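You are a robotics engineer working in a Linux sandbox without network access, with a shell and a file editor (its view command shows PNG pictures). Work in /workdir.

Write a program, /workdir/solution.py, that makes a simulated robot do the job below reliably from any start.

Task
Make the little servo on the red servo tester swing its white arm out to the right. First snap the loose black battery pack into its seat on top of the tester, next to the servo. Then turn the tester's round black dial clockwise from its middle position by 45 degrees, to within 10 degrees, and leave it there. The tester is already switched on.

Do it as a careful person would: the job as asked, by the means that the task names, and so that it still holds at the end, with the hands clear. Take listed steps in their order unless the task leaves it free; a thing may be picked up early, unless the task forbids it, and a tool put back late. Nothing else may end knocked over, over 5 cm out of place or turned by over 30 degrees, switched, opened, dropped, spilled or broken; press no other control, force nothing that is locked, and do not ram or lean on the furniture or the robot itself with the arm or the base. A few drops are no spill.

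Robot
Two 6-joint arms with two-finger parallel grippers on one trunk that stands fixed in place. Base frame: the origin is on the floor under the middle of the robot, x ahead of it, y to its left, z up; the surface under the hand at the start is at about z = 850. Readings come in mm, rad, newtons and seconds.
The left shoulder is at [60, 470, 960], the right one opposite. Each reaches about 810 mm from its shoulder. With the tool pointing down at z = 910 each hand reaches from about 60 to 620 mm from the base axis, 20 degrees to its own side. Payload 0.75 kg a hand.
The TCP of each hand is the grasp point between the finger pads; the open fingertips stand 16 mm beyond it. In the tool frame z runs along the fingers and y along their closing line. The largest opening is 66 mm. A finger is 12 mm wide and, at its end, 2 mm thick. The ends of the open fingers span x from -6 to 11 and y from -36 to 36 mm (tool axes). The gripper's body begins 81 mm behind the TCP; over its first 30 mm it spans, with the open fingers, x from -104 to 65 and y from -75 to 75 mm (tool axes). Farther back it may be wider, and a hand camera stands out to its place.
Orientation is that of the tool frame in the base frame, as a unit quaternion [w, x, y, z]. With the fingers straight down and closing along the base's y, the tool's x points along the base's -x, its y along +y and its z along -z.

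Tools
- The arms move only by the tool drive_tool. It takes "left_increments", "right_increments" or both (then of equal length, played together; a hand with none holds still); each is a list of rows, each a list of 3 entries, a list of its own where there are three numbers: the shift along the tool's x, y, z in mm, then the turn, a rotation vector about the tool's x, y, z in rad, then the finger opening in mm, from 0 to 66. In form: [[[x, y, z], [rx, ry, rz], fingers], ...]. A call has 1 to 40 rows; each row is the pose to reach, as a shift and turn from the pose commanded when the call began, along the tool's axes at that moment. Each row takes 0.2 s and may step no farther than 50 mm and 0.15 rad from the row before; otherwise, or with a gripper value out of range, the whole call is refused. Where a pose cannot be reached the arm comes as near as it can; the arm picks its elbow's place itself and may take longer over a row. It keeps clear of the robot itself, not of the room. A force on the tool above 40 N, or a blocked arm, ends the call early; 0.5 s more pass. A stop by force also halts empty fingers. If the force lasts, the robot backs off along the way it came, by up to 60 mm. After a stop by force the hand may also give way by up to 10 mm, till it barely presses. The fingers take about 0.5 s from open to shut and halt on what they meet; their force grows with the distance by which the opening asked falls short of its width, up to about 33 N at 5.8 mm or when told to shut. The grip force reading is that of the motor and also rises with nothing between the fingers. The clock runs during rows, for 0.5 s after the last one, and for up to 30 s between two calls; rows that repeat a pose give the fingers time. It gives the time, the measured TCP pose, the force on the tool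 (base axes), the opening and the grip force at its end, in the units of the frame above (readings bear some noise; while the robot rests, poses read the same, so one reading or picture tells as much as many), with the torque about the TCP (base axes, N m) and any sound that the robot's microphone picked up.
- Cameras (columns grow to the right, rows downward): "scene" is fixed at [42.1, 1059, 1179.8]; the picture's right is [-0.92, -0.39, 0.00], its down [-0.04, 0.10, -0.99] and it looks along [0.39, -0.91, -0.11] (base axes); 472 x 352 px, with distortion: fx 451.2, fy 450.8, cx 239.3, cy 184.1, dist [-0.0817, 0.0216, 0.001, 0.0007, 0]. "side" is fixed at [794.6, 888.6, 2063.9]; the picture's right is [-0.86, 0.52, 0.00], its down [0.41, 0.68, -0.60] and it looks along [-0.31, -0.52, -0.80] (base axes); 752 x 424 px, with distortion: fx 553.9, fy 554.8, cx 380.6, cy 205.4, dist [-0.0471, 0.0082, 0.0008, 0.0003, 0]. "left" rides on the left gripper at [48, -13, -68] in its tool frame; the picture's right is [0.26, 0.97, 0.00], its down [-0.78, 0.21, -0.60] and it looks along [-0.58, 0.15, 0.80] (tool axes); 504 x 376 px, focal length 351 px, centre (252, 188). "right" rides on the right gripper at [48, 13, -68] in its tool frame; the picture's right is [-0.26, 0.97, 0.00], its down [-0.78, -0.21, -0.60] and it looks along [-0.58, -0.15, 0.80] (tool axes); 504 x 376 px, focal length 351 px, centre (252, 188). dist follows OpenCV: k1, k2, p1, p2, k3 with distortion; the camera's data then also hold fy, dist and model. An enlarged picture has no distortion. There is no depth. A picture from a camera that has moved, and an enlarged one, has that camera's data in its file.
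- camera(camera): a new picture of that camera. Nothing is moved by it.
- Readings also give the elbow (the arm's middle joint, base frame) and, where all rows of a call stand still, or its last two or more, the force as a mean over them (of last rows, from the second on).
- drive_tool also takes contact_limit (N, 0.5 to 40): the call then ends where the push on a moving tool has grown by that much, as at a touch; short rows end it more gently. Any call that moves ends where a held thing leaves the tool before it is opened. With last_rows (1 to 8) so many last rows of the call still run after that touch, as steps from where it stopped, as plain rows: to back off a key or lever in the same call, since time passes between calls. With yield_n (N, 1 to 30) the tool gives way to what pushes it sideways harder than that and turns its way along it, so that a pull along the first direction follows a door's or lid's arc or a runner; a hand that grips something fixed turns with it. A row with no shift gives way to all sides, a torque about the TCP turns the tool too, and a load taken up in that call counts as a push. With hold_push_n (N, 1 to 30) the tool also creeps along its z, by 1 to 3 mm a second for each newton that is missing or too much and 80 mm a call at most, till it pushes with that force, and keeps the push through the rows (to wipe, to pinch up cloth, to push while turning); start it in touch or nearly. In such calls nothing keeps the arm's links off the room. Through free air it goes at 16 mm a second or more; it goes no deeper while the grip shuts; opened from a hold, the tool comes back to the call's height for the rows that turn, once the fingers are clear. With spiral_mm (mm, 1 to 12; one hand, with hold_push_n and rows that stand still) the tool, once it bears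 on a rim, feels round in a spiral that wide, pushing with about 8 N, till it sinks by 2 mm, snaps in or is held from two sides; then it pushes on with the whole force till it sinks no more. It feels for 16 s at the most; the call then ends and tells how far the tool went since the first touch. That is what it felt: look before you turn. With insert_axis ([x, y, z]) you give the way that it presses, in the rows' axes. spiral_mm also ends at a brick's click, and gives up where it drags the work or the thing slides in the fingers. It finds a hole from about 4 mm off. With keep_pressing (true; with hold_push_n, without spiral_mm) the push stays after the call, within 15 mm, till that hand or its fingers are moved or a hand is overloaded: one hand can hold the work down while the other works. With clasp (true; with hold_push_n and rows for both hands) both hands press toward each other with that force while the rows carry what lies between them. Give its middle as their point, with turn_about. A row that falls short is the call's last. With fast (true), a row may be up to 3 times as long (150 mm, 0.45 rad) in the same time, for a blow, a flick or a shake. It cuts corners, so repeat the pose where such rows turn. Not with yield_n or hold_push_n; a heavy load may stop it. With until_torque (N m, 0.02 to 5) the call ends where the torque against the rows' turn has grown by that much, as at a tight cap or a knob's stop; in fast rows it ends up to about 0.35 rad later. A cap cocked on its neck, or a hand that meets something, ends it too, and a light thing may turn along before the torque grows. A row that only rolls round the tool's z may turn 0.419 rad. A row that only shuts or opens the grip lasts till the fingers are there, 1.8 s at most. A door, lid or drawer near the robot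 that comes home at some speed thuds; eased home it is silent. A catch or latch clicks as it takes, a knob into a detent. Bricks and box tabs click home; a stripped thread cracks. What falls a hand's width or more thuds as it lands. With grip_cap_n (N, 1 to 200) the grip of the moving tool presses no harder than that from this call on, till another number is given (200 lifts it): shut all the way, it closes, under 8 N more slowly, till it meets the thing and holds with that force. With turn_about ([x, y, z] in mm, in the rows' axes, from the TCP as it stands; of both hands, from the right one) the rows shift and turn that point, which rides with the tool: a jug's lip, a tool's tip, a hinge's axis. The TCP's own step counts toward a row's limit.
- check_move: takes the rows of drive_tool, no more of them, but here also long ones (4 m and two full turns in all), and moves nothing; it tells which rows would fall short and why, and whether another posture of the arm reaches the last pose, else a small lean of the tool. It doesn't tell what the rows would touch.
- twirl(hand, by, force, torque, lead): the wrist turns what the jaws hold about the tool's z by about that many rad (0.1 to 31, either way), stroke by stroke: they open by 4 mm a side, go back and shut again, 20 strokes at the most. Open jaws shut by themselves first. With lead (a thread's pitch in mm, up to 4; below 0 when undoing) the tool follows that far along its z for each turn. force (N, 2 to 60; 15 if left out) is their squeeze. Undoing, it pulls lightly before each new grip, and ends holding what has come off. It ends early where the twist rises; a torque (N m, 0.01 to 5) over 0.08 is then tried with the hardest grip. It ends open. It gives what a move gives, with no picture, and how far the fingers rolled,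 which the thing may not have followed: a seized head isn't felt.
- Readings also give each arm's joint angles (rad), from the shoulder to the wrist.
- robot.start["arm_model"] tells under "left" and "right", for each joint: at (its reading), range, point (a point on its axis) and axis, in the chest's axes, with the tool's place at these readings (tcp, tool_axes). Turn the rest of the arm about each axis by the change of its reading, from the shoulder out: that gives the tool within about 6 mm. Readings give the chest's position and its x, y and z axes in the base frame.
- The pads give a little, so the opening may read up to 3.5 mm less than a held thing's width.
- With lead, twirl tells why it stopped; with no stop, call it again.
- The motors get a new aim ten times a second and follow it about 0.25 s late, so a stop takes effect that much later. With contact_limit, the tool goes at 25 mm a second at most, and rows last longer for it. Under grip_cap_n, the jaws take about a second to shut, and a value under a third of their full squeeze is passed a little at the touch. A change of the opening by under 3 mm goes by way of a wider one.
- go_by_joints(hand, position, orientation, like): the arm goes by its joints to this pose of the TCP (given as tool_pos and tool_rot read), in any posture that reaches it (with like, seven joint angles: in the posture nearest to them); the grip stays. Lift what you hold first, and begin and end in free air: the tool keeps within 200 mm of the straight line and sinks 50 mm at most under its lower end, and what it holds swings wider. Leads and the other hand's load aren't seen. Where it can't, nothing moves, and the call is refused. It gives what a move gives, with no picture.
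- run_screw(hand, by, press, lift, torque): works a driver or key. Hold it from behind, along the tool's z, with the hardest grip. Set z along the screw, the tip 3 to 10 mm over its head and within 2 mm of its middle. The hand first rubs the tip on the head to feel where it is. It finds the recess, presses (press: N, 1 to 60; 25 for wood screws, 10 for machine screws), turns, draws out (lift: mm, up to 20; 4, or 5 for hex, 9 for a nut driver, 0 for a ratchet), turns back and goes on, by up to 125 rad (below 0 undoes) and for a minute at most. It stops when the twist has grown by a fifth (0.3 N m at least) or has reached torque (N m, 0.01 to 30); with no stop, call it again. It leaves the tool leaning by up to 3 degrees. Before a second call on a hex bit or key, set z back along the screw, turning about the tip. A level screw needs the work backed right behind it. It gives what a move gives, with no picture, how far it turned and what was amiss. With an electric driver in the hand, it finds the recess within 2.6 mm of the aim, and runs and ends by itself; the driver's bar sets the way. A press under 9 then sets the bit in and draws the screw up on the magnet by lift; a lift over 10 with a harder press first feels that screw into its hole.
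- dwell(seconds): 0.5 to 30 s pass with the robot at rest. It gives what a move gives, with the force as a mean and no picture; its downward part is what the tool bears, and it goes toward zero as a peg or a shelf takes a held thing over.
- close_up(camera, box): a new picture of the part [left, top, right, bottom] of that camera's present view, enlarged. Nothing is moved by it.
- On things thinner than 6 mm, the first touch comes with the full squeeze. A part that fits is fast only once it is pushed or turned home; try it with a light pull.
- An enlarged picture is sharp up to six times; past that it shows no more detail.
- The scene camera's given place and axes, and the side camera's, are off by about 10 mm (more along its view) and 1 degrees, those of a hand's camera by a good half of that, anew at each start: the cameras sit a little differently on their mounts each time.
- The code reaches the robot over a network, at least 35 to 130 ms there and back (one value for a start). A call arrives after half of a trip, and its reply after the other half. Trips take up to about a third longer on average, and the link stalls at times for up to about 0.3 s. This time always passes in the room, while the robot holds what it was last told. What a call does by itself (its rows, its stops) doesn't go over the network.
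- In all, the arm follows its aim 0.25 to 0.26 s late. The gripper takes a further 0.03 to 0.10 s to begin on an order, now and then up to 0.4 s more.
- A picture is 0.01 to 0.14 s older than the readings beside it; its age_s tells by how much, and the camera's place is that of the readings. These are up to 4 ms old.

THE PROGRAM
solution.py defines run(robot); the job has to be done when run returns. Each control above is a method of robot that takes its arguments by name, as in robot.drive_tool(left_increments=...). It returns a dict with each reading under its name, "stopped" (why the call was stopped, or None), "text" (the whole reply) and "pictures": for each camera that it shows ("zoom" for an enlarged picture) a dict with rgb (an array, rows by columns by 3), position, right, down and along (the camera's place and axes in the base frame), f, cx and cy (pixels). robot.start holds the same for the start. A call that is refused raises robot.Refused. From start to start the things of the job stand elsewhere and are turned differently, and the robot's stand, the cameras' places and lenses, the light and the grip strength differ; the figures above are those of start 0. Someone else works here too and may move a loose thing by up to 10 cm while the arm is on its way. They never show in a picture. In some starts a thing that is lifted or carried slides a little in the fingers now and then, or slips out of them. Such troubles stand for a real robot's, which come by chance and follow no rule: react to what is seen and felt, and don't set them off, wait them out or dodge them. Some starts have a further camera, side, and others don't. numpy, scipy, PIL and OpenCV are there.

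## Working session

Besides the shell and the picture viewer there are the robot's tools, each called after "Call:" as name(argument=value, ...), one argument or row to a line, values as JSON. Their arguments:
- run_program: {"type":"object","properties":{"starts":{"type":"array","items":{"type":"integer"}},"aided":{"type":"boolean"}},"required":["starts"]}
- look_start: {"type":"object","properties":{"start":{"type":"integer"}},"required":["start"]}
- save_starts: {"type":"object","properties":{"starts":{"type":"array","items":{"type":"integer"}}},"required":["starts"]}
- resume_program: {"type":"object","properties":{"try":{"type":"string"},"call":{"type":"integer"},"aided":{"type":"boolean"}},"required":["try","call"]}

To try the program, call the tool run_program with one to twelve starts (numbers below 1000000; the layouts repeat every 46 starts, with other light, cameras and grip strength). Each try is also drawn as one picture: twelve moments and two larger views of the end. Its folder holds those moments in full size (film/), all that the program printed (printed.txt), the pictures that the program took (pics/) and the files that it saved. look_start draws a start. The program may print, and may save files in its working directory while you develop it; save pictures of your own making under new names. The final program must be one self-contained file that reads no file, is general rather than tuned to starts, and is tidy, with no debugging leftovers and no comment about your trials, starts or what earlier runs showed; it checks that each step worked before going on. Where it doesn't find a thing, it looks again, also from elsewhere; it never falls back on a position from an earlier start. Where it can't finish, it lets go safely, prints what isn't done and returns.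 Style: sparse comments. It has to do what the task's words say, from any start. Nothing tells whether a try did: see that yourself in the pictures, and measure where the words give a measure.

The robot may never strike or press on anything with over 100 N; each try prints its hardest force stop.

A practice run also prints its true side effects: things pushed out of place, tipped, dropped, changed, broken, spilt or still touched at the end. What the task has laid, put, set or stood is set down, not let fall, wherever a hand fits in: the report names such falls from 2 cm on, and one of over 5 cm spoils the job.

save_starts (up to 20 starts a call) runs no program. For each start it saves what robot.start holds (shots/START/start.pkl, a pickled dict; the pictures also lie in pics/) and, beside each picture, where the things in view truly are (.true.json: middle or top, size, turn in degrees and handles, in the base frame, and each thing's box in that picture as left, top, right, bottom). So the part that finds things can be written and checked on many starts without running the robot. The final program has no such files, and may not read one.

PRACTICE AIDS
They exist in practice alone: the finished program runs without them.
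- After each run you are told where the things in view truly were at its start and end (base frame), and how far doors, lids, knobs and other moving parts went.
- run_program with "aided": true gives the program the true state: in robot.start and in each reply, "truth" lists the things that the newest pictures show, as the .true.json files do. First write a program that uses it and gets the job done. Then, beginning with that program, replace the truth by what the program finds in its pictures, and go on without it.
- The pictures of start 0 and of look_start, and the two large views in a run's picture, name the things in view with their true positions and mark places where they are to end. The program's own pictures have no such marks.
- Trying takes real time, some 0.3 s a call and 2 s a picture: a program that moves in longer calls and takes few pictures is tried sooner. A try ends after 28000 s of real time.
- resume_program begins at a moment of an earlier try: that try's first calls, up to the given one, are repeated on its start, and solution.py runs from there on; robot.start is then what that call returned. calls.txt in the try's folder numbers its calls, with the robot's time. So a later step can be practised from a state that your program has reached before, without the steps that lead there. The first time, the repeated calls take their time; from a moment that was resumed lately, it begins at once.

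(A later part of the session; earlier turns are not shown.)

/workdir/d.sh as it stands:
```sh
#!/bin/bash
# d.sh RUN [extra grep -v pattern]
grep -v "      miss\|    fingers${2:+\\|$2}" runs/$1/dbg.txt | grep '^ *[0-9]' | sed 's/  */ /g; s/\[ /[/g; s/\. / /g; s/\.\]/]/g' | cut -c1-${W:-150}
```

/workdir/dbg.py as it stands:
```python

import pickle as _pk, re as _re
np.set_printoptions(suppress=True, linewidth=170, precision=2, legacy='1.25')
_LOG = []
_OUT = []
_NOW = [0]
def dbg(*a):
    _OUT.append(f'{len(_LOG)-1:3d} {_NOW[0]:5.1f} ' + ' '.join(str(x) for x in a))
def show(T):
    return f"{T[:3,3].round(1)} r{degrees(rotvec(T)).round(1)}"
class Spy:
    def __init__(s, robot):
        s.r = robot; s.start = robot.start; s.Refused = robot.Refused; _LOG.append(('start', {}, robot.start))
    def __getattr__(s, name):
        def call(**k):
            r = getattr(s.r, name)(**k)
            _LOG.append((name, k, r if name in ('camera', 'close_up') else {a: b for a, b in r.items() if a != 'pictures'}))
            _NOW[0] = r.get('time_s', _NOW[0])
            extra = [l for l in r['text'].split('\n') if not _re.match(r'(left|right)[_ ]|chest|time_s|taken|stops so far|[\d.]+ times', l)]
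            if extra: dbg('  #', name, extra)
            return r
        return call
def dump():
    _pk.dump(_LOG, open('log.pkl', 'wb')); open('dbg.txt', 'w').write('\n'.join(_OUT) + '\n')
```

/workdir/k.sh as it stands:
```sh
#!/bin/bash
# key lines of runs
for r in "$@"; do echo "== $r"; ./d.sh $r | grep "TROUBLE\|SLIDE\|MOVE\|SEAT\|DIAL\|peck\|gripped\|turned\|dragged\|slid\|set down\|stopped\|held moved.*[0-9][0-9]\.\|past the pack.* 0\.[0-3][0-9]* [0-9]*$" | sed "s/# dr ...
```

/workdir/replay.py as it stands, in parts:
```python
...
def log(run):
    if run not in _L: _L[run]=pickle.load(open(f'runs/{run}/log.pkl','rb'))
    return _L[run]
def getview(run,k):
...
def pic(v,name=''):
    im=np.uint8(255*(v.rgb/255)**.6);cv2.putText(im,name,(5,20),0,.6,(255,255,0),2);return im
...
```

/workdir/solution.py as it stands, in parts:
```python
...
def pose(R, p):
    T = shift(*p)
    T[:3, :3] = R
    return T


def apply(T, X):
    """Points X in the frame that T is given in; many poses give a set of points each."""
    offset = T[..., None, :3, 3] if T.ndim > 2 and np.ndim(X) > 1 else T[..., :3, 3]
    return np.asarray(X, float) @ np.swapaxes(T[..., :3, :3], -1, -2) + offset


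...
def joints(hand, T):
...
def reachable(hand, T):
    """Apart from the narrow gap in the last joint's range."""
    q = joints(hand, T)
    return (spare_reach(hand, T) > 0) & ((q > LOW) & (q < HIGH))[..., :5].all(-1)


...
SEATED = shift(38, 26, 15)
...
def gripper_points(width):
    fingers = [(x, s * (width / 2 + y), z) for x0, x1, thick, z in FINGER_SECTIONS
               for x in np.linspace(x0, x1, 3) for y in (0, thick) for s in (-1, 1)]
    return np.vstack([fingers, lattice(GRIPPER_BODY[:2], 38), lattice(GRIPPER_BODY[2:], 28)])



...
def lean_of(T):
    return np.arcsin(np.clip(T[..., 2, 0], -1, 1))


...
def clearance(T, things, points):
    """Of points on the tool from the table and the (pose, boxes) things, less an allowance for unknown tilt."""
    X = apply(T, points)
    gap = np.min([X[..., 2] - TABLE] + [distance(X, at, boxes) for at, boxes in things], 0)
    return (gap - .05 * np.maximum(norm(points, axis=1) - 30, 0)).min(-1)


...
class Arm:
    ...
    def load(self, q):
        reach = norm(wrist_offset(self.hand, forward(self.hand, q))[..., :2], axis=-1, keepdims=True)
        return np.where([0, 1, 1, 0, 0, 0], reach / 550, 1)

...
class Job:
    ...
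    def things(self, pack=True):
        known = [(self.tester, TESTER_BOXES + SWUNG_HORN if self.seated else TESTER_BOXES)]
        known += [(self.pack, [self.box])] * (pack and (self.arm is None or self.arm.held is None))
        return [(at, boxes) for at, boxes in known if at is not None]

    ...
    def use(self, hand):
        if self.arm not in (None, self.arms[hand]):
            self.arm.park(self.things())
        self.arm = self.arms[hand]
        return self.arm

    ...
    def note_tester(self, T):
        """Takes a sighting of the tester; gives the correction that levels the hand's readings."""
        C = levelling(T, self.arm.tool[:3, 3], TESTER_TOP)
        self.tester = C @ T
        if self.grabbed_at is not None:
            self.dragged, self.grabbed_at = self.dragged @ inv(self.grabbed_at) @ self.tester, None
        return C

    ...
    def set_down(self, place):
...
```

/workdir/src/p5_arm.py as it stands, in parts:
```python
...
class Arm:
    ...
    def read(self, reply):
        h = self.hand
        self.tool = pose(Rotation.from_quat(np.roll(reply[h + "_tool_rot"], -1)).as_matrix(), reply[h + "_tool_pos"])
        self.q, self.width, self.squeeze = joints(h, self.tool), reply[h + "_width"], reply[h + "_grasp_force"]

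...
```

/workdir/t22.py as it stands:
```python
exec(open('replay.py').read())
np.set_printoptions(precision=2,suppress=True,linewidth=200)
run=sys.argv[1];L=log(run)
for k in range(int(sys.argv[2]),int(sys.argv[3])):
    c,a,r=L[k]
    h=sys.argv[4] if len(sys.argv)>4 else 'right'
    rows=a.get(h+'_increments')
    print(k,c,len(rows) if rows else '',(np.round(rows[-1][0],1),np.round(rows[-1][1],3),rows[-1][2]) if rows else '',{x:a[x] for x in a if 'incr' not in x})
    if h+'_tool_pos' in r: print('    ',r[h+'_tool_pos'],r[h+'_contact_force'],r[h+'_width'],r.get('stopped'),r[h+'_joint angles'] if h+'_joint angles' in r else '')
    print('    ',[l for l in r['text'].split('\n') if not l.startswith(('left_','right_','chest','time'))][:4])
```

Call:
run_program(
  starts=[8,9,11,12,13,15,16,18],
)

```text
start 8: the program ran to its end; ended at 165 s after 78 calls; force stops 0; side effects: none; picture: runs/021_start8/film.png
truly, at the start (base frame, mm): servo tester middle [589.0, -73.0, 884.0], turned 4.0 degrees; servo angle dial middle [553.0, -100.0, 889.0], turned to -0.0 degrees (shut -90.0, open 90.0); battery pack middle [450.0, -250.0, 865.0], turned -90.0 degrees; jumper wire middle [506.0, 28.0, 852.0], turned 50.0 degrees; servo horn middle [559.0, -42.0, 921.0], turned to -0.0 degrees (shut -92.0, open 92.0); jumper wire middle [529.0, 151.0, 852.0], turned -55.0 degrees; practice board middle [570.0, 90.0, 858.0], turned -86.0 degrees; servo tester switch middle [597.0, -101.0, 882.0], turned to 12.0 degrees (shut -12.0, open 12.0); flux brush middle [538.0, 225.0, 866.0], turned -32.0 degrees; jumper wire middle [569.0, 179.0, 852.0], turned -15.0 degrees; sweep button middle [633.0, -98.0, 883.0], slid to -0.0 (shut 0.0, open 3.0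); alcohol dispenser dish middle [550.0, 300.0, 950.0], slid to -0.0 (shut 0.0, open 7.0); three-way terminal block middle [628.0, 115.0, 857.0], turned -62.0 degrees; alcohol dispenser middle [550.0, 300.0, 894.0], turned -90.0 degrees
truly, at the end (base frame, mm): servo tester middle [566.0, -94.0, 884.0], turned 16.0 degrees; servo angle dial middle [536.0, -127.0, 889.0], turned to 42.4 degrees (shut -90.0, open 90.0); alcohol dispenser dish middle [550.0, 300.0, 950.0], slid to -0.0 (shut 0.0, open 7.0); vise crank middle [540.0, 533.0, 886.0], turned to 0.0 degrees (shut 0.0, open 3960.0); printed block middle [555.0, 422.0, 863.0], turned -66.0 degrees; alcohol dispenser middle [550.0, 300.0, 894.0], turned -90.0 degrees; scrap cup middle [550.0, 670.0, 880.0], turned -90.0 degrees; vise jaw middle [630.0, 535.0, 885.0], slid to 0.0 (shut 0.0, open 44.0); flux brush middle [538.0, 225.0, 866.0], turned -32.0 degrees
truly, parts that move: servo angle dial turns from -90 (shut) to 90 (open) degrees: -0 at the start, -0.1 to 42.4 on the way, 42.4 at the end; servo horn turns from -92 (shut) to 92 (open) degrees: -0 at the start, -0 to 42.1 on the way, 42.1 at the end; servo tester switch turns from -12 (shut) to 12 (open) degrees: 12 at the start, 12 to 12 on the way, 12 at the end; sweep button slides from 0 (shut) to 3 (open) mm: -0 at the start, -0 to -0 on the way, -0 at the end; alcohol dispenser dish slides from 0 (shut) to 7 (open) mm: -0 at the start, -0 to -0 on the way, -0 at the end; vise crank turns from 0 (shut) to 3960 (open) degrees: 0 at the start, 0 to 0 on the way, 0 at the end; vise jaw slides from 0 (shut) to 44 (open) mm: 0 at the start, 0 to 0 on the way, 0 at the end
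Done.

start 9: the program ran to its end; ended at 141 s after 63 calls; force stops 0; side effects: none; picture: runs/021_start9/film.png
truly, at the start (base frame, mm): servo tester middle [600.0, 101.0, 884.0], turned -14.0 degrees; servo angle dial middle [557.0, 87.0, 889.0], turned to -0.0 degrees (shut -90.0, open 90.0); battery pack middle [450.0, -100.0, 865.0], turned -90.0 degrees; jumper wire middle [506.0, 178.0, 852.0], turned 50.0 degrees; servo horn middle [581.0, 140.0, 921.0], turned to -0.0 degrees (shut -92.0, open 92.0); jumper wire middle [529.0, 301.0, 852.0], turned -55.0 degrees; practice board middle [570.0, 240.0, 858.0], turned -86.0 degrees; servo tester switch middle [599.0, 72.0, 882.0], turned to 12.0 degrees (shut -12.0, open 12.0); flux brush middle [538.0, 375.0, 866.0], turned -32.0 degrees; jumper wire middle [569.0, 329.0, 852.0], turned -15.0 degrees; sweep button middle [634.0, 63.0, 883.0], slid to -0.0 (shut 0.0, open 3.0); alcohol dispenser dish middle [550.0, 450.0, 950.0], slid to -0.0 (shut 0.0, open 7.0); three-way terminal block middle [628.0, 265.0, 857.0], turned -62.0 degrees; alcohol dispenser middle [550.0, 450.0, 894.0], turned -90.0 degrees
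truly, at the end (base frame, mm): servo tester middle [601.0, 99.0, 884.0], turned -13.0 degrees; servo angle dial middle [559.0, 84.0, 889.0], turned to 45.1 degrees (shut -90.0, open 90.0); alcohol dispenser dish middle [550.0, 450.0, 950.0], slid to -0.0 (shut 0.0, open 7.0); alcohol dispenser middle [550.0, 450.0, 894.0], turned -90.0 degrees; flux brush middle [538.0, 375.0, 866.0], turned -32.0 degrees; printed block middle [555.0, 572.0, 863.0], turned -66.0 degrees; jumper wire middle [529.0, 301.0, 852.0], turned -55.0 degrees; jumper wire middle [569.0, 329.0, 852.0], turned -15.0 degrees; vise crank middle [540.0, 683.0, 886.0], turned to 0.0 degrees (shut 0.0, open 3960.0); practice board middle [570.0, 240.0, 858.0], turned -86.0 degrees
truly, parts that move: servo angle dial turns from -90 (shut) to 90 (open) degrees: -0 at the start, -0 to 45.1 on the way, 45.1 at the end; servo horn turns from -92 (shut) to 92 (open) degrees: -0 at the start, -0 to 44.7 on the way, 44.7 at the end; servo tester switch turns from -12 (shut) to 12 (open) degrees: 12 at the start, 12 to 12 on the way, 12 at the end; sweep button slides from 0 (shut) to 3 (open) mm: -0 at the start, -0 to -0 on the way, -0 at the end; alcohol dispenser dish slides from 0 (shut) to 7 (open) mm: -0 at the start, -0 to -0 on the way, -0 at the end; vise crank turns from 0 (shut) to 3960 (open) degrees: 0 at the start, 0 to 0 on the way, 0 at the end; soldering station switch turns from -12 (shut) to 12 (open) degrees: -12 at the start, -12 to -12 on the way, -12 at the end
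Done.

start 11: the program ran to its end; ended at 268 s after 139 calls; force stops 0; side effects: none; picture: runs/021_start11/film.png
truly, at the start (base frame, mm): servo tester middle [639.0, 182.0, 884.0], turned 174.0 degrees; servo angle dial middle [679.0, 202.0, 889.0], turned to -0.0 degrees (shut -90.0, open 90.0); battery pack middle [450.0, 100.0, 865.0], turned -90.0 degrees; jumper wire middle [506.0, 378.0, 852.0], turned 50.0 degrees; sweep button middle [600.0, 214.0, 883.0], slid to -0.0 (shut 0.0, open 3.0); practice board middle [570.0, 440.0, 858.0], turned -86.0 degrees; servo tester switch middle [636.0, 210.0, 882.0], turned to 12.0 degrees (shut -12.0, open 12.0); servo horn middle [663.0, 146.0, 921.0], turned to -0.0 degrees (shut -92.0, open 92.0); three-way terminal block middle [628.0, 465.0, 857.0], turned -62.0 degrees; flux brush middle [538.0, 575.0, 866.0], turned -32.0 degrees
truly, at the end (base frame, mm): servo tester middle [638.0, 181.0, 884.0], turned 174.0 degrees; servo angle dial middle [679.0, 201.0, 889.0], turned to 42.0 degrees (shut -90.0, open 90.0); jumper wire middle [506.0, 378.0, 852.0], turned 50.0 degrees; alcohol dispenser dish middle [550.0, 650.0, 950.0], slid to -0.0 (shut 0.0, open 7.0); flux brush middle [538.0, 575.0, 866.0], turned -32.0 degrees; practice board middle [570.0, 440.0, 858.0], turned -86.0 degrees; alcohol dispenser middle [550.0, 650.0, 894.0], turned -90.0 degrees; three-way terminal block middle [628.0, 465.0, 857.0], turned -62.0 degrees
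truly, parts that move: servo angle dial turns from -90 (shut) to 90 (open) degrees: -0 at the start, -0.4 to 42 on the way, 42 at the end; sweep button slides from 0 (shut) to 3 (open) mm: -0 at the start, -0 to -0 on the way, -0 at the end; servo tester switch turns from -12 (shut) to 12 (open) degrees: 12 at the start, 12 to 12 on the way, 12 at the end; servo horn turns from -92 (shut) to 92 (open) degrees: -0 at the start, -0 to 41.7 on the way, 41.7 at the end; alcohol dispenser dish slides from 0 (shut) to 7 (open) mm: -0 at the start, -0 to -0 on the way, -0 at the end; fourth-lowest-row far-left drawer slides from 0 (shut) to 118 (open) mm: 0 at the start, 0 to 0 on the way, 0 at the end; fourth-lowest-row second-from-left drawer slides from 0 (shut) to 118 (open) mm: 0 at the start, 0 to 0 on the way, 0 at the end; third-lowest-row far-left drawer slides from 0 (shut) to 118 (open) mm: 0 at the start, 0 to 0 on the way, 0 at the end
Setback: the pack slipped out of the fingers
Setback: the pack slipped out of the fingers
Done.

start 12: the program ran to its end; ended at 221 s after 96 calls; force stops 0; side effects: none; picture: runs/021_start12/film.png
truly, at the start (base frame, mm): servo tester middle [633.0, -85.0, 884.0], turned 40.0 degrees; servo angle dial middle [619.0, -128.0, 889.0], turned to -0.0 degrees (shut -90.0, open 90.0); battery pack middle [450.0, -250.0, 865.0], turned -90.0 degrees; jumper wire middle [506.0, 28.0, 852.0], turned 50.0 degrees; servo horn middle [590.0, -77.0, 921.0], turned to -0.0 degrees (shut -92.0, open 92.0); jumper wire middle [528.0, 152.0, 852.0], turned -55.0 degrees; practice board middle [570.0, 90.0, 858.0], turned -86.0 degrees; flux brush middle [538.0, 225.0, 866.0], turned -32.0 degrees;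 jumper wire middle [569.0, 179.0, 852.0], turned -15.0 degrees; alcohol dispenser dish middle [550.0, 300.0, 950.0], slid to -0.0 (shut 0.0, open 7.0); servo tester switch middle [656.0, -102.0, 882.0], turned to 12.0 degrees (shut -12.0, open 12.0); three-way terminal block middle [628.0, 115.0, 857.0], turned -62.0 degrees; alcohol dispenser middle [550.0, 300.0, 894.0], turned -90.0 degrees; sweep button middle [683.0, -79.0, 883.0], slid to -0.0 (shut 0.0, open 3.0)
truly, at the end (base frame, mm): servo tester middle [602.0, -99.0, 884.0], turned 52.0 degrees; servo angle dial middle [598.0, -144.0, 889.0], turned to 0.0 degrees (shut -90.0, open 90.0); alcohol dispenser dish middle [550.0, 300.0, 950.0], slid to -0.0 (shut 0.0, open 7.0); vise crank middle [540.0, 533.0, 886.0], turned to 0.0 degrees (shut 0.0, open 3960.0); printed block middle [555.0, 422.0, 863.0], turned -66.0 degrees; alcohol dispenser middle [550.0, 300.0, 894.0], turned -90.0 degrees; scrap cup middle [550.0, 670.0, 880.0], turned -90.0 degrees; vise jaw middle [630.0, 535.0, 885.0], slid to 0.0 (shut 0.0, open 44.0); flux brush middle [538.0, 225.0, 866.0], turned -32.0 degrees
truly, parts that move: servo angle dial turns from -90 (shut) to 90 (open) degrees: -0 at the start, -0 to -0 on the way, 0 at the end; servo horn turns from -92 (shut) to 92 (open) degrees: -0 at the start, -0 to -0 on the way, 0 at the end; alcohol dispenser dish slides from 0 (shut) to 7 (open) mm: -0 at the start, -0 to -0 on the way, -0 at the end; servo tester switch turns from -12 (shut) to 12 (open) degrees: 12 at the start, 12 to 12 on the way, 12 at the end; sweep button slides from 0 (shut) to 3 (open) mm: -0 at the start, -0 to -0 on the way, -0 at the end; vise crank turns from 0 (shut) to 3960 (open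) degrees: 0 at the start, 0 to 0 on the way, 0 at the end; vise jaw slides from 0 (shut) to 44 (open) mm: 0 at the start, 0 to 0 on the way, 0 at the end
Setback: the pack has slid too far in the fingers
Setback: no place to set the pack down
Setback: no place to set the pack down
Setback: no place to set the pack down
Setback: no place to set the pack down
Setback: no place to set the pack down
Setback: no place to set the pack down
Setback: no place to set the pack down
Setback: no place to set the pack down
Not done: the pack is not snapped into its seat; the dial is not at 45 degrees (no place to set the pack down)

start 13: the program ran to its end; ended at 239 s after 105 calls; force stops 0; side effects: none; picture: runs/021_start13/film.png
truly, at the start (base frame, mm): servo tester middle [607.0, 149.0, 884.0], turned 126.0 degrees; servo angle dial middle [649.0, 132.0, 889.0], turned to -0.0 degrees (shut -90.0, open 90.0); battery pack middle [450.0, 0.0, 865.0], turned -90.0 degrees; servo horn middle [596.0, 106.0, 921.0], turned to -0.0 degrees (shut -92.0, open 92.0); jumper wire middle [506.0, 278.0, 852.0], turned 50.0 degrees; sweep button middle [605.0, 199.0, 883.0], slid to -0.0 (shut 0.0, open 3.0); servo tester switch middle [626.0, 170.0, 882.0], turned to 12.0 degrees (shut -12.0, open 12.0); practice board middle [570.0, 340.0, 858.0], turned -86.0 degrees
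truly, at the end (base frame, mm): servo tester middle [607.0, 149.0, 884.0], turned 126.0 degrees; servo angle dial middle [649.0, 132.0, 889.0], turned to -0.0 degrees (shut -90.0, open 90.0); alcohol dispenser dish middle [550.0, 550.0, 950.0], slid to -0.0 (shut 0.0, open 7.0); flux brush middle [538.0, 475.0, 866.0], turned -32.0 degrees; alcohol dispenser middle [550.0, 550.0, 894.0], turned -90.0 degrees; jumper wire middle [506.0, 278.0, 852.0], turned 50.0 degrees; practice board middle [570.0, 340.0, 858.0], turned -86.0 degrees; three-way terminal block middle [628.0, 365.0, 857.0], turned -62.0 degrees
truly, parts that move: servo angle dial turns from -90 (shut) to 90 (open) degrees: -0 at the start, -0 to -0 on the way, -0 at the end; servo horn turns from -92 (shut) to 92 (open) degrees: -0 at the start, -0 to -0 on the way, -0 at the end; sweep button slides from 0 (shut) to 3 (open) mm: -0 at the start, -0 to -0 on the way, -0 at the end; servo tester switch turns from -12 (shut) to 12 (open) degrees: 12 at the start, 12 to 12 on the way, 12 at the end; alcohol dispenser dish slides from 0 (shut) to 7 (open) mm: -0 at the start, -0 to -0 on the way, -0 at the end; fifth-lowest-row second-from-left drawer slides from 0 (shut) to 118 (open) mm: 0 at the start, 0 to 0 on the way, 0 at the end; fifth-lowest-row far-left drawer slides from 0 (shut) to 118 (open) mm: 0 at the start, 0 to 0 on the way, 0 at the end; relays drawer slides from 0 (shut) to 118 (open) mm: 0 at the start, 0 to 0 on the way, 0 at the end
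Setback: no place to set the pack down
Setback: no place to set the pack down
Setback: no place to set the pack down
Setback: no place to set the pack down
Setback: no place to set the pack down
Setback: no place to set the pack down
Setback: no place to set the pack down
Setback: no place to set the pack down
Setback: no place to set the pack down
Not done: the pack is not snapped into its seat; the dial is not at 45 degrees (no place to set the pack down)

start 15: the program ran to its end; ended at 186 s after 98 calls; force stops 1, the hardest at 40 N; side effects: none; picture: runs/021_start15/film.png
truly, at the start (base frame, mm): servo tester middle [627.0, -69.0, 884.0], turned 67.0 degrees; servo angle dial middle [634.0, -113.0, 889.0], turned to -0.0 degrees (shut -90.0, open 90.0); battery pack middle [450.0, -250.0, 865.0], turned -90.0 degrees; jumper wire middle [506.0, 28.0, 852.0], turned 50.0 degrees; servo horn middle [585.0, -82.0, 921.0], turned to -0.0 degrees (shut -92.0, open 92.0); jumper wire middle [529.0, 151.0, 852.0], turned -55.0 degrees; practice board middle [570.0, 90.0, 858.0], turned -86.0 degrees; flux brush middle [538.0, 225.0, 866.0], turned -32.0 degrees; jumper wire middle [569.0, 179.0, 852.0], turned -15.0 degrees; servo tester switch middle [655.0, -74.0, 882.0], turned to 12.0 degrees (shut -12.0, open 12.0); alcohol dispenser dish middle [550.0, 300.0, 950.0], slid to -0.0 (shut 0.0, open 7.0); three-way terminal block middle [628.0, 115.0, 857.0], turned -62.0 degrees; sweep button middle [669.0, -41.0, 883.0], slid to -0.0 (shut 0.0, open 3.0); alcohol dispenser middle [550.0, 300.0, 894.0], turned -90.0 degrees
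truly, at the end (base frame, mm): servo tester middle [589.0, -89.0, 884.0], turned 58.0 degrees; servo angle dial middle [590.0, -134.0, 889.0], turned to 45.0 degrees (shut -90.0, open 90.0); alcohol dispenser dish middle [550.0, 300.0, 950.0], slid to -0.0 (shut 0.0, open 7.0); vise crank middle [540.0, 533.0, 886.0], turned to 0.0 degrees (shut 0.0, open 3960.0); printed block middle [555.0, 422.0, 863.0], turned -66.0 degrees; alcohol dispenser middle [550.0, 300.0, 894.0], turned -90.0 degrees; scrap cup middle [550.0, 670.0, 880.0], turned -90.0 degrees; vise jaw middle [630.0, 535.0, 885.0], slid to 0.0 (shut 0.0, open 44.0); flux brush middle [538.0, 225.0, 866.0], turned -32.0 degrees
truly, parts that move: servo angle dial turns from -90 (shut) to 90 (open) degrees: -0 at the start, -0 to 49.3 on the way, 45 at the end; servo horn turns from -92 (shut) to 92 (open) degrees: -0 at the start, -0 to 48.8 on the way, 45.5 at the end; servo tester switch turns from -12 (shut) to 12 (open) degrees: 12 at the start, 12 to 12 on the way, 12 at the end; alcohol dispenser dish slides from 0 (shut) to 7 (open) mm: -0 at the start, -0 to -0 on the way, -0 at the end; sweep button slides from 0 (shut) to 3 (open) mm: -0 at the start, -0 to -0 on the way, -0 at the end; vise crank turns from 0 (shut) to 3960 (open) degrees: 0 at the start, 0 to 0 on the way, 0 at the end; vise jaw slides from 0 (shut) to 44 (open) mm: 0 at the start, 0 to 0 on the way, 0 at the end; fifth-lowest-row far-left drawer slides from 0 (shut) to 118 (open) mm: 0 at the start, 0 to 0 on the way, 0 at the end
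Done.

start 16: the program ran to its end; ended at 859 s after 373 calls; force stops 0; side effects: none; picture: runs/021_start16/film.png
truly, at the start (base frame, mm): servo tester middle [532.0, 6.0, 884.0], turned 122.0 degrees; servo angle dial middle [572.0, -14.0, 889.0], turned to -0.0 degrees (shut -90.0, open 90.0); battery pack middle [450.0, -150.0, 865.0], turned -90.0 degrees; servo horn middle [518.0, -36.0, 921.0], turned to -0.0 degrees (shut -92.0, open 92.0); jumper wire middle [506.0, 128.0, 852.0], turned 50.0 degrees; sweep button middle [534.0, 56.0, 883.0], slid to -0.0 (shut 0.0, open 3.0); servo tester switch middle [553.0, 26.0, 882.0], turned to 12.0 degrees (shut -12.0, open 12.0); jumper wire middle [529.0, 251.0, 852.0], turned -55.0 degrees; practice board middle [570.0, 190.0, 858.0], turned -86.0 degrees; flux brush middle [538.0, 325.0, 866.0], turned -32.0 degrees; jumper wire middle [569.0, 279.0, 852.0], turned -15.0 degrees; alcohol dispenser dish middle [550.0, 400.0, 950.0], slid to -0.0 (shut 0.0, open 7.0); three-way terminal block middle [628.0, 215.0, 857.0], turned -62.0 degrees; alcohol dispenser middle [550.0, 400.0, 894.0], turned -90.0 degrees
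truly, at the end (base frame, mm): servo tester middle [532.0, 6.0, 884.0], turned 122.0 degrees; servo angle dial middle [572.0, -14.0, 889.0], turned to -0.0 degrees (shut -90.0, open 90.0); alcohol dispenser dish middle [550.0, 400.0, 950.0], slid to -0.0 (shut 0.0, open 7.0); alcohol dispenser middle [550.0, 400.0, 894.0], turned -90.0 degrees; printed block middle [555.0, 522.0, 863.0], turned -66.0 degrees; flux brush middle [538.0, 325.0, 866.0], turned -32.0 degrees; vise crank middle [540.0, 633.0, 886.0], turned to 0.0 degrees (shut 0.0, open 3960.0); battery pack middle [456.0, -210.0, 865.0], turned 26.0 degrees; jumper wire middle [569.0, 279.0, 852.0], turned -15.0 degrees
truly, parts that move: servo angle dial turns from -90 (shut) to 90 (open) degrees: -0 at the start, -0 to -0 on the way, -0 at the end; servo horn turns from -92 (shut) to 92 (open) degrees: -0 at the start, -0 to -0 on the way, -0 at the end; sweep button slides from 0 (shut) to 3 (open) mm: -0 at the start, -0 to -0 on the way, -0 at the end; servo tester switch turns from -12 (shut) to 12 (open) degrees: 12 at the start, 12 to 12 on the way, 12 at the end; alcohol dispenser dish slides from 0 (shut) to 7 (open) mm: -0 at the start, -0 to -0 on the way, -0 at the end; vise crank turns from 0 (shut) to 3960 (open) degrees: 0 at the start, 0 to 0 on the way, 0 at the end; relays drawer slides from 0 (shut) to 118 (open) mm: 0 at the start, 0 to 0 on the way, 0 at the end; vise jaw slides from 0 (shut) to 44 (open) mm: 0 at the start, 0 to 0 on the way, 0 at the end
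Setback: the pack slipped out of the fingers
Setback: the tester is not where it was
Setback: the tester is not where it was
Setback: the tester is not where it was
Setback: the tester is not where it was
Setback: the tester is not where it was
Setback: the tester is not where it was
Setback: the tester is not where it was
Setback: the tester is not where it was
Not done: the pack is not snapped into its seat; the dial is not at 45 degrees (the tester is not where it was)

start 18: the program ran to its end; ended at 211 s after 85 calls; force stops 0; side effects: none; picture: runs/021_start18/film.png
truly, at the start (base frame, mm): servo tester middle [544.0, -58.0, 884.0], turned 174.0 degrees; servo angle dial middle [584.0, -38.0, 889.0], turned to -0.0 degrees (shut -90.0, open 90.0); battery pack middle [500.0, -200.0, 865.0], turned -90.0 degrees; sweep button middle [505.0, -26.0, 883.0], slid to -0.0 (shut 0.0, open 3.0); servo horn middle [568.0, -94.0, 921.0], turned to -0.0 degrees (shut -92.0, open 92.0); servo tester switch middle [541.0, -30.0, 882.0], turned to 12.0 degrees (shut -12.0, open 12.0); jumper wire middle [556.0, 78.0, 852.0], turned 50.0 degrees; jumper wire middle [578.0, 202.0, 852.0], turned -55.0 degrees; practice board middle [620.0, 140.0, 858.0], turned -86.0 degrees; flux brush middle [588.0, 275.0, 866.0], turned -32.0 degrees; jumper wire middle [619.0, 229.0, 852.0], turned -15.0 degrees; alcohol dispenser dish middle [600.0, 350.0, 950.0], slid to -0.0 (shut 0.0, open 7.0)
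truly, at the end (base frame, mm): servo tester middle [545.0, -58.0, 884.0], turned 174.0 degrees; servo angle dial middle [586.0, -38.0, 889.0], turned to 44.4 degrees (shut -90.0, open 90.0); alcohol dispenser dish middle [600.0, 350.0, 950.0], slid to -0.0 (shut 0.0, open 7.0); alcohol dispenser middle [600.0, 350.0, 894.0], turned -90.0 degrees; printed block middle [605.0, 472.0, 863.0], turned -66.0 degrees; flux brush middle [588.0, 275.0, 866.0], turned -32.0 degrees
truly, parts that move: servo angle dial turns from -90 (shut) to 90 (open) degrees: -0 at the start, -0 to 44.8 on the way, 44.4 at the end; sweep button slides from 0 (shut) to 3 (open) mm: -0 at the start, -0 to -0 on the way, -0 at the end; servo horn turns from -92 (shut) to 92 (open) degrees: -0 at the start, -0 to 45 on the way, 44.5 at the end; servo tester switch turns from -12 (shut) to 12 (open) degrees: 12 at the start, 12 to 12 on the way, 12 at the end; alcohol dispenser dish slides from 0 (shut) to 7 (open) mm: -0 at the start, -0 to -0 on the way, -0 at the end
Done.
```

```bash
cd /workdir && W=125 ./d.sh 021_start12 "boxes\|None\|  close " | sed -n '/SEAT/,$p' | head -42; echo; W=125 ./d.sh 021_start13 "None\|  close " | head -16
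```

```text
 30 69.7 SEAT ('right', 9) 2.4
 32 75.8 tester [605.9 -97.3 880.7] r[-1 -1.4 53.4] 0.84 254 [0.83, 0.83, 0.83, 0.83]
 34 78.4 tester [604.7 -97.7 880.1] r[-1.1 -1.8 53.4] 0.88 204 [0.88, 0.88, 0.89, 0.88]
 36 80.9 tester [604.3 -97.6 880.2] r[-1.3 -1.7 53.4] 0.94 178 [0.94, 0.94, 0.94, 0.94]
 40 94.5 label [451.4 -249.4 860.9] r[-1.8 -2.3 -88 ] 0.98 0.82
 42 96.8 label [450.2 -249 861.6] r[-1.8 -1.2 -88.1] 0.98 0.94
 45 102.3 gripped 47.4 22.5 off [-1.7 0.9 0.8] r[0.1 0.6 -0.2]
 47 104.2 label [450.6 -249.6 881.9] r[-1.2 -0.4 -88 ] 0.98 0.92
 47 104.2 held moved [-0.1 0.6 0.6] r[-0.2 0.7 0.1]
 50 116.2 label [606.4 -45.4 911.3] r[-0.6 9.4 56.2] 0.99 0.8
 50 116.2 held moved [6.4 1.6 -15.7] r[5.3 9.1 2.5]
 50 116.2 past the pack [0.2 -0.2 -0 ] r[0 0 -0.1] 0.8 48
 50 116.2 TROUBLE the pack has slid too far in the fingers
 56 125.8 tester [610 -98.7 880.5] r[-1.5 -1.5 53.2] 0.66 252 [0.66, 0.11, 0.11, 0.09, 0.09]
 56 125.8 tester at [601.4 -95.9 880 ] r[0 -0 53.2]
 58 131.7 tester [607.9 -97.7 880 ] r[-1.3 -0.9 53.3] 0.62 224 [0.63, 0.09, 0.14, 0.07, 0.17]
 58 131.7 tester at [604 -95.5 880 ] r[0 -0 53.3]
 59 131.7 label [594.4 -36.7 895.7] r[-8.4 -6.5 44 ] 0.98 0.67
 59 131.7 pack at [594.4 -36.7 895 ] r[0 0 44.1] up
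 59 131.7 TROUBLE no place to set the pack down
 61 137.0 tester [609.9 -98.7 880.6] r[-1.5 -1.4 53.1] 0.67 255 [0.67, 0.15, 0.12, 0.09, 0.07]
 61 137.0 tester at [601.7 -95.8 880 ] r[-0 0 53.1]
 63 142.9 tester [608.1 -97.9 880.6] r[-1.1 -0.6 53.3] 0.62 224 [0.61, 0.1, 0.17, 0.07, 0.13]
 63 142.9 tester at [605.2 -95.9 880 ] r[-0 0 53.3]
 64 142.9 label [595.6 -37 896.9] r[-8.6 -6.9 43.9] 0.98 0.68
 64 142.9 pack at [595.6 -37 895 ] r[0 0 44] up
 64 142.9 TROUBLE no place to set the pack down
 66 147.8 tester [609.9 -99.2 880.5] r[-1.5 -1.4 53.2] 0.67 254 [0.67, 0.22, 0.12, 0.08, 0.08]
 66 147.8 tester at [601.5 -96.2 880 ] r[-0 -0 53.2]
 68 153.7 tester [608 -97.7 880.2] r[-1 -0.7 53.2] 0.64 236 [0.64, 0.1, 0.08, 0.16, 0.11]
 68 153.7 tester at [605 -96 880] r[0 0 53.2]
 69 153.7 label [595.4 -37.2 895.9] r[-8.8 -6.7 44 ] 0.98 0.65
 69 153.7 pack at [595.4 -37.2 895 ] r[0 0 44.1] up
 69 153.7 TROUBLE no place to set the pack down
 71 159.3 tester [609.8 -99 880.5] r[-1.6 -1.4 53.1] 0.69 264 [0.69, 0.23, 0.12, 0.09, 0.04]
 71 159.3 tester at [601.4 -95.6 880 ] r[0 0 53.1]
 73 164.8 tester [608.2 -97.6 880.4] r[-1.1 -1.1 53.3] 0.61 217 [0.61, 0.09, 0.13, 0.08, 0.15]
 73 164.8 tester at [604.2 -96.3 880 ] r[-0 -0 53.3]
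 74 164.8 label [594.9 -37.4 895.7] r[-8.6 -6.4 44 ] 0.98 0.67
 74 164.8 pack at [594.9 -37.4 895 ] r[0 0 44.1] up
 74 164.8 TROUBLE no place to set the pack down
 76 170.2 tester [610.1 -99 880.3] r[-1.6 -1.3 53.2] 0.67 256 [0.67, 0.1, 0.13, 0.07, 0.08]

 8 23.5 tester [627.4 163.9 900.8] r[3.1 -5 120.1] 0.83 307 [0.83, 0.13, 0.17, 0.12, 0.22]
 8 23.5 tester at [628.1 142.6 880 ] r[0 0 120.2]
 8 23.5 boxes 1.00 [458 9] 23; 0.94 [461 10] 15; 0.39 [585 35] 15;
 8 23.5 boxes 0.34 [421 15] 15; 0.33 [511 172] 15; 0.28 [761 427] 15;
 8 23.5 boxes 0.78 [466 -28] 15; 0.75 [471 -25] 23; 0.12 [660 37] 15;
 10 29.4 boxes 0.81 [451 17] 23; 0.75 [451 17] 15;
 11 29.4 label [451.2 17.8 868.9] r[8.4 4.1 -95.8] 0.99 0.69
 11 29.4 pack at [451.2 17.8 865 ] r[-0 -0 -96] up
 11 29.4 MOVE PACK left 18 [460 40 865] r[-0 -0 -165] False
 15 47.8 label [444.8 23.5 861 ] r[-15.5 -10.8 -91.7] 0.17 0.2
 15 47.8 label [446 10.1 858.9] r[-2.5 -1.3 -84.2] 0.97 0.83
 17 50.3 label [449.6 13.9 859.1] r[-6.9 2 -83.8] 0.97 0.81
 20 56.1 gripped 43.4 32.4 off [0.5 -0.6 0.6] r[-0 -0.2 -0.3]
 22 57.9 label [453 12.5 883.4] r[-4.8 1.1 -83.8] 0.96 0.77
 22 57.9 held moved [0.7 2.6 3.5] r[2.1 0.7 0 ]
 25 68.3 label [459.2 38.7 891.6] r[-1.4 5.8 -164.6] 0.99 0.79
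```

```bash
cd /workdir && W=125 ./d.sh 021_start16 "boxes\|None" | sed -n '/MOVE PACK/,$p' | head -64; ./k.sh 021_start11
```

```text
 11 30.0 MOVE PACK right 18 [420 -160 865] r[-0 -0 -135] False
 13 34.4 label [454.2 -158 861.2] r[-2.2 0.5 -86.8] 0.98 0.86
 13 34.4 close right 80 18 0.1 jump [-6 -0.3 -3.8] r[-1.8 -1.1 0.8] q [0.8 0.28 1.62 -0.35 0.96 -2.22]
 15 36.5 label [454.8 -154.3 862.6] r[-1.6 -2.2 -86.7] 0.97 0.86
 15 36.5 close right 30 18 0.0 jump [-3.6 0.8 1.5] r[2.1 -1.4 0.1] q [0.8 0.38 1.66 -0.36 0.85 -2.19]
 18 41.6 gripped 43.2 31.9 off [-0.7 0.2 1.5] r[0.1 0.1 -0 ]
 20 43.4 label [454 -154.3 881.5] r[-1.6 -3.3 -87.1] 0.97 0.82
 20 43.4 held moved [-1.8 0.9 1.4] r[1.3 -0.5 -0.3]
 21 45.9 # drive_tool ['stopped in row 8 (right hand): the held thing left the tool; the commanded pose is now the measured o
 22 46.6 TROUBLE the pack slipped out of the fingers
 28 55.9 tester [538.6 -16.9 873 ] r[-3.7 4.7 122.2] 0.88 333 [0.88, 0.18, 0.12, 0.1, 0.13]
 28 55.9 tester at [535 5.3 880 ] r[-0 -0 122.3]
 31 60.4 label [456.9 -168.8 865.1] r[-7.7 4.2 -92.2] 0.99 0.83
 31 60.4 pack at [456.9 -168.8 865 ] r[-0 -0 -92.4] up
 31 60.4 MOVE PACK right 18 [460 -200 865] r[0 0 30] False
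 33 64.5 label [457.6 -162.6 861.6] r[-1.1 -0.3 -91.2] 0.98 0.79
 33 64.5 close right 80 18 0.1 jump [-6.3 0.5 -3.4] r[-0.5 -0.9 1.1] q [0.79 0.29 1.6 -0.37 0.99 -2.14]
 35 66.6 label [458 -158.4 862.9] r[-1.7 -1.5 -91 ] 0.98 0.84
 35 66.6 close right 30 18 0.0 jump [-4.2 0.3 1.3] r[0.4 -1.1 0.2] q [0.8 0.38 1.66 -0.41 0.86 -2.09]
 38 71.4 gripped 43.6 32.0 off [1.2 0.7 -0.6] r[0.1 -0 0.2]
 40 73.1 label [457.5 -158.6 882.6] r[-1 -3.4 -91 ] 0.98 0.77
 40 73.1 held moved [-0.2 1.1 1.3] r[1.8 -0.8 -0.1]
 43 86.4 label [459.7 -198.6 888.9] r[-1.8 1.6 30.2] 0.97 0.8
 43 86.4 held moved [0.1 2.8 -6.4] r[-0.7 2 0.4]
 45 91.7 set down [-2.1 -1.5 -2.7] r[-0.6 1.3 -0 ]
 51 101.6 tester [534.4 -12.8 865.4] r[-3.7 4.1 123.9] 0.84 323 [0.84, 0.2, 0.17, 0.13, 0.08]
 51 101.6 tester at [529.3 7.5 880 ] r[0 0 124]
 54 107.0 label [461.3 -212 857 ] r[-9.2 2.5 30.3] 0.98 0.83
 54 107.0 pack at [461.3 -212 865 ] r[0 0 30.3] up
 54 107.0 SEAT ('right', 41) 0.5
 57 118.2 tester [537.5 -1.8 877.6] r[-3.9 4 123.8] 0.98 181 [0.26, 0.98, 0.98, 0.98]
 57 118.2 close right 80 41 0.5 jump [-12.3 -1.6 -2.4] r[1.3 4.4 -0.1] q [0.92 0.68 0.91 -0.19 1.06 -2.76]
 59 120.7 tester [536.7 0.7 877.6] r[-3.6 4.6 123.8] 0.97 172 [0.97, 0.97, 0.36, 0.36]
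 59 120.7 close right 40 41 0.5 jump [2.5 -0.7 0.1] r[0.5 0 0 ] q [0.92 0.74 0.93 -0.25 1.02 -2.75]
 61 123.1 tester [536.2 2.7 877.9] r[-3.8 4.5 123.9] 0.98 162 [0.98, 0.04, 0.06, 0.03]
 61 123.1 close right 15 41 0.8 jump [1.9 -0.7 0.5] r[-0.1 0.1 0 ] q [0.92 0.82 0.88 -0.26 1.01 -2.76]
 64 131.6 label [466.5 -207.1 868.4] r[-0.8 0.8 28.2] 0.99 0.84
 64 131.6 close right 80 41 0.2 jump [6.9 1.6 3.4] r[-0.5 1 -2.1] q [0.83 0.53 1.26 -0.5 1.52 -1.2 ]
 66 133.6 label [466.9 -204 868.9] r[-1.4 1.6 28.3] 0.98 0.86
 66 133.6 close right 30 41 0.2 jump [1.8 2.5 0.6] r[-0.4 0.9 0 ] q [0.81 0.63 1.25 -0.51 1.47 -1.16]
 69 138.3 gripped 43.3 32.5 off [1.8 -0 0.8] r[-0.3 -0.2 -0.1]
 71 140.1 label [466.9 -203.4 887.3] r[-1.9 2.1 28.6] 0.97 0.86
 71 140.1 held moved [2.2 0.9 0.4] r[-0.7 0.2 0.1]
 73 147.0 label [495.6 21.8 920 ] r[-5.1 -0.2 124 ] 0.94 0.88
 73 147.0 held moved [0.3 -0.6 -6 ] r[-4 -1.2 0.1]
 73 147.0 past the pack [-0.1 -0 -0 ] r[0 -0 -0] 0.0 0
 73 147.0 TROUBLE the tester is not where it was
 75 153.9 label [466.5 -204.4 893.8] r[-3.4 1.1 28.3] 0.96 0.86
 75 153.9 held moved [-0 -0.2 -3.8] r[-2.4 -0.1 -0 ]
 77 159.5 set down [-1.9 -0.3 -0.3] r[-0.4 0.5 0.2]
 86 173.8 tester [539.2 -15.4 873.6] r[-3.7 4.5 122.3] 0.88 332 [0.88, 0.08, 0.17, 0.12, 0.1]
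 86 173.8 tester at [535.3 5.9 880 ] r[0 0 122.3]
 91 192.0 label [713.3 368.7 857.6] r[0.7 -11.9 10.4] 0.19 0.32
 91 192.0 label [721.1 345.3 862.6] r[5 -10.1 138.9] 0.2 0.28
 91 192.0 label [716 364.8 849.7] r[0.7 -12.9 -3.4] 0.17 0.26
 96 209.6 label [460.2 -209.2 867.3] r[1.4 1.1 27.6] 0.99 0.8
 96 209.6 pack at [460.2 -209.2 865 ] r[0 0 27.6] up
 96 209.6 SEAT ('right', 41) 0.5
 98 215.7 tester [537.2 -2.5 877.6] r[-4.2 4.1 123.7] 0.96 192 [0.96, 0.96, 0.96, 0.96]
 98 215.7 close right 80 41 0.5 jump [-8.1 2.9 -2.4] r[1.3 4.6 1.5] q [0.92 0.7 0.87 -0.19 1.09 -2.74]
100 218.3 tester [536.4 0.8 877.5] r[-3.7 4.7 123.8] 0.97 172 [0.98, 0.31, 0.36, 0.17]
100 218.3 close right 40 41 0.5 jump [3.1 -1.2 0.1] r[0.6 -0.1 0.2] q [0.92 0.74 0.94 -0.27 1.02 -2.73]
102 220.8 tester [536.3 2.5 877.9] r[-3.8 4.4 123.9] 0.99 161 [0.99, 0.03, 0.02, 0.04]
102 220.8 close right 15 41 0.8 jump [1.5 -0.8 0.6] r[-0.3 -0.1 0 ] q [0.92 0.81 0.89 -0.26 1.01 -2.74]
== 021_start11
17 MOVE PACK left 18 [460 80 865] r[0 0 165] False|27 gripped 43.8 26.1 off [1.1 1.1 0.9]|29 held moved [1.6 0.8 -18.2]|30 'stopped in row 16 (left hand): the held thing left the tool; the commanded pose is now the measured one']|31 TROUBLE the pack slipped out of the fingers|40 MOVE PACK left 7 [420 80 865] r[-0 -0 -135] False|47 gripped 47.8 26.6 off [0.2 -2.3 -2.1]|53 set down [0.4 -1.4 -0.3]|62 SEAT ('left', 29) 0.1|77 gripped 47.3 26.0 off [-1.2 -0.3 1.1]|80 'stopped in row 15 (left hand): the held thing left the tool; the commanded pose is now the measured one']|81 TROUBLE the pack slipped out of the fingers|90 SEAT ('left', 29) 0.1|104 gripped 47.1 26.0 off [0.6 -2.1 0.4]|111 peck [0 0] [-0.6 0.7 5.3] r[-0 -0.2 0 ] -> [0.8 -0.3 0.1] r[-0.7 -0.4 -0.6] True|119 DIAL ('left', 6, 383) -45|128 gripped dial 23.5 10.3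 off [0.5 0.4 0.8]|129 turned -42 -> 42.3|
```

```bash
cd /workdir && W=125 ./d.sh 021_start13 "None\|  close \|boxes" | sed -n '14,26p'; python3 t22.py 021_start12 50 56 | grep -v "joints allow\|\[\]" | cut -c1-170; python3 - <<'E'
exec(open('replay.py').read())
ims=[]
for r,k in (('021_start16',73),('021_start12',50),('021_start12',59),('021_start13',31)):
    L=log(r)
    while L[k][0] not in('camera','close_up'):k+=1
    v,_=getview(r,k);ims.append(cv2.resize(pic(v,r[4:]+' '+str(k)),(448,334)))
cv2.imwrite('v/a.png',np.vstack([np.hstack(ims[:2]),np.hstack(ims[2:])])[...,::-1])
E
```

```text
 27 73.9 set down [-0.8 1 6 ] r[-0.1 -0.4 0.4]
 33 83.1 tester [591.6 133 889.3] r[2.3 7.3 128 ] 0.74 282 [0.74, 0.12, 0.1, 0.18, 0.07]
 33 83.1 tester at [610 152.6 880 ] r[-0 0 128.2]
 35 87.5 tester [604.7 140.6 895.6] r[1.5 8.1 129.2] 0.77 150 [0.26, 0.77, 0.08, 0.06, 0.11]
 35 87.5 tester at [614.1 153.7 880 ] r[0 0 129.4]
 36 87.5 label [644.2 190.5 850.5] r[-6.1 -11.1 -48.9] 0.31 0.46
 36 87.5 label [671.9 239.6 862 ] r[12.6 1.4 130.1] 0.24 0.39
 36 87.5 label [613.6 257.8 858.1] r[-3.6 -6.4 -138.8] 0.25 0.39
 39 94.4 label [662.4 233.1 848.4] r[-44.4 -98.8 99.5] 0.27 0.42
 39 94.4 label [655.4 225.8 859.4] r[-43.2 -98.7 99.2] 0.25 0.41
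 39 94.4 label [648.7 223.2 866.7] r[-43.9 -98.5 99 ] 0.27 0.4
 39 94.4 pack at [643.2 236 873 ] r[-0 -0 -138] side
 39 94.4 TROUBLE no place to set the pack down
50 camera   {'camera': 'right'}
     ['taken']
51 drive_tool 1 (array([-10.6,  -0.4,  12.2]), array([ 0.01, -0.02,  0.  ]), 0.0) {}
     [597.9, -58.2, 931.4] [1.6, 1.5, -2.8] 48.0 None [0.6, 0.838, 0.0, 0.817, 0.237, 0.876, 2.702]
52 drive_tool 2 (array([-0.,  0.,  0.]), array([-0.,  0.,  0.]), 62.0) {'grip_cap_n': 200}
     [597.3, -58.6, 931.0] [3.8, 2.2, -0.8] 62.0 None [0.6, 0.838, 0.0, 0.817, 0.234, 0.881, 2.704]
53 drive_tool 11 (array([ 18.6,   1.7, -58.1]), array([-0.01,  0.01, -0.  ]), 62.0) {}
     [586.0, -73.0, 976.1] [21.0, 14.3, -1.0] 62.0 None [0.59, 0.733, 0.0, 0.86, 0.232, 0.946, 2.702]
54 drive_tool 2 (array([ 0., -0.,  0.]), array([-0.,  0.,  0.]), 66.0) {'grip_cap_n': 200}
     [586.5, -73.7, 976.2] [20.7, 13.5, 0.5] 66.0 None [0.59, 0.731, 0.0, 0.86, 0.227, 0.946, 2.709]
55 drive_tool 11 (array([  29.2,   66.1, -166.6]), array([-0.08,  0.19,  0.13]), 66.0) {}
     [591.0, -172.3, 1133.2] [23.4, 12.2, 8.4] 66.0 None [0.424, 0.412, 0.0, 0.965, 0.321, 0.995, 2.71]
```

View /workdir/v/a.png

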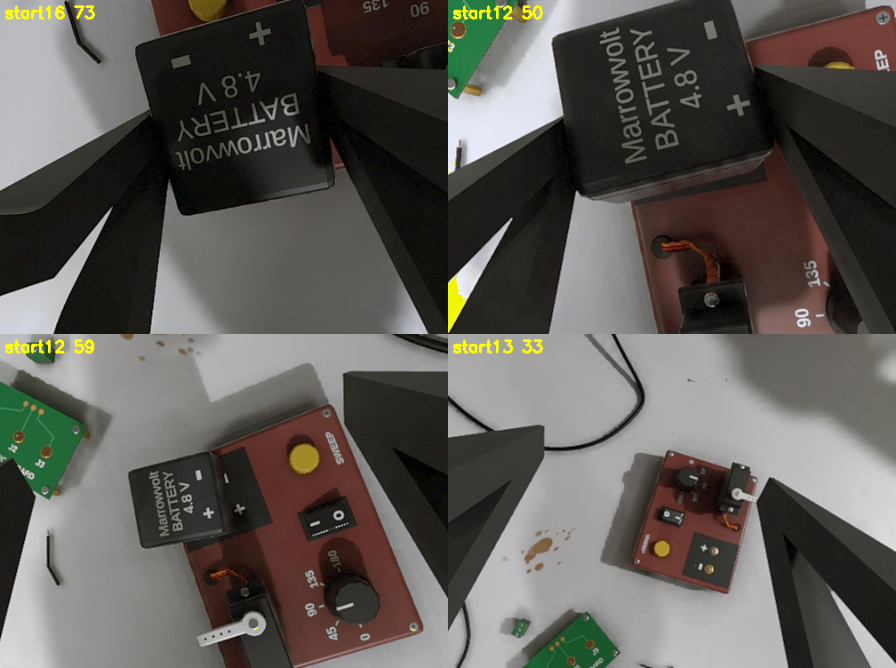

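```bash
cd /workdir && W=125 ./d.sh 021_start13 | grep -E "^ ?(33|35|38) " | grep boxes; grep -h "boxes" runs/0[12]*/dbg.txt | awk '{print $4}' | sort -n | awk '{b=int($1*10+100)-100; h[b]++} END{for(k in h) print k/10, h[k]}' | sort -n | tr '\n' ';'; cat > t26.py <<'E'
from solution import *
import pickle
L=pickle.load(open('runs/021_start12/log.pkl','rb'))
def TT(x,y,z,*r): return pose(Rotation.from_rotvec(radians(r)).as_matrix(),[x,y,z])
class R:
    Refused=KeyError;start=L[0][2]
    def go_by_joints(s,**k): return s.now
    def drive_tool(s,**k): raise SystemExit('drives')
r=R();r.now=L[0][2];job=Job(r);arm=job.use('right');arm.read(L[49][2])
seen=TT(604.3,-97.6,880.2,-1.3,-1.7,53.4);job.note_tester(seen)
P=TT(606.4,-45.4,911.3,-0.6,9.4,56.2);arm.held=inv(arm.tool)@P;job.picked_at=TT(450.2,-249,861.6,-1.8,-1.2,-88.1);job.pack=job.picked_at
o=job.tester@SEATED@inv(arm.held);pts=gripper_points(47)
g=np.array([clearance(o,job.things(),p[None]) for p in pts]);k=g.argmin();print('lean',degrees(lean_of(o)),'clear',g.min(),pts[k],apply(inv(job.tester)@o,pts[k]))
down=job.picked_at@inv(arm.held);print('lean',degrees(lean_of(down)),'clear',clearance(down,job.things(),pts),joints('right',down),reachable('right',down),arm.q)
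try: job.set_down(job.picked_at)
except Trouble as t: print(repr(t))
E
python3 t26.py
```

```text
 33 83.1 boxes 0.74 [634 233] 15; 0.47 [681 176] 15; 0.16 [639 237] 23;
 35 87.5 boxes 0.72 [643 236] 15; 0.28 [673 200] 15; 0.18 [643 238] 23;
 38 94.4 boxes -0.00 [675 191] 23; -0.00 [675 191] 15;
-0.1 2;0 57;0.1 23;0.2 18;0.3 19;0.4 17;0.5 11;0.6 27;0.7 36;0.8 42;0.9 48;1 2;lean 45.164751375715 clear -0.5283447855808538 [-27.  -23.5 -47. ] [-31.23  54.51  44.77]
lean 47.06143447009544 clear 1.0947034453281033 [ 0.76  0.91  0.95 -0.54  1.93 -0.85] True [0.6  0.84 0.82 0.24 0.88 2.7 ]
OutOfReach("a pose is out of the right arm's reach")
```

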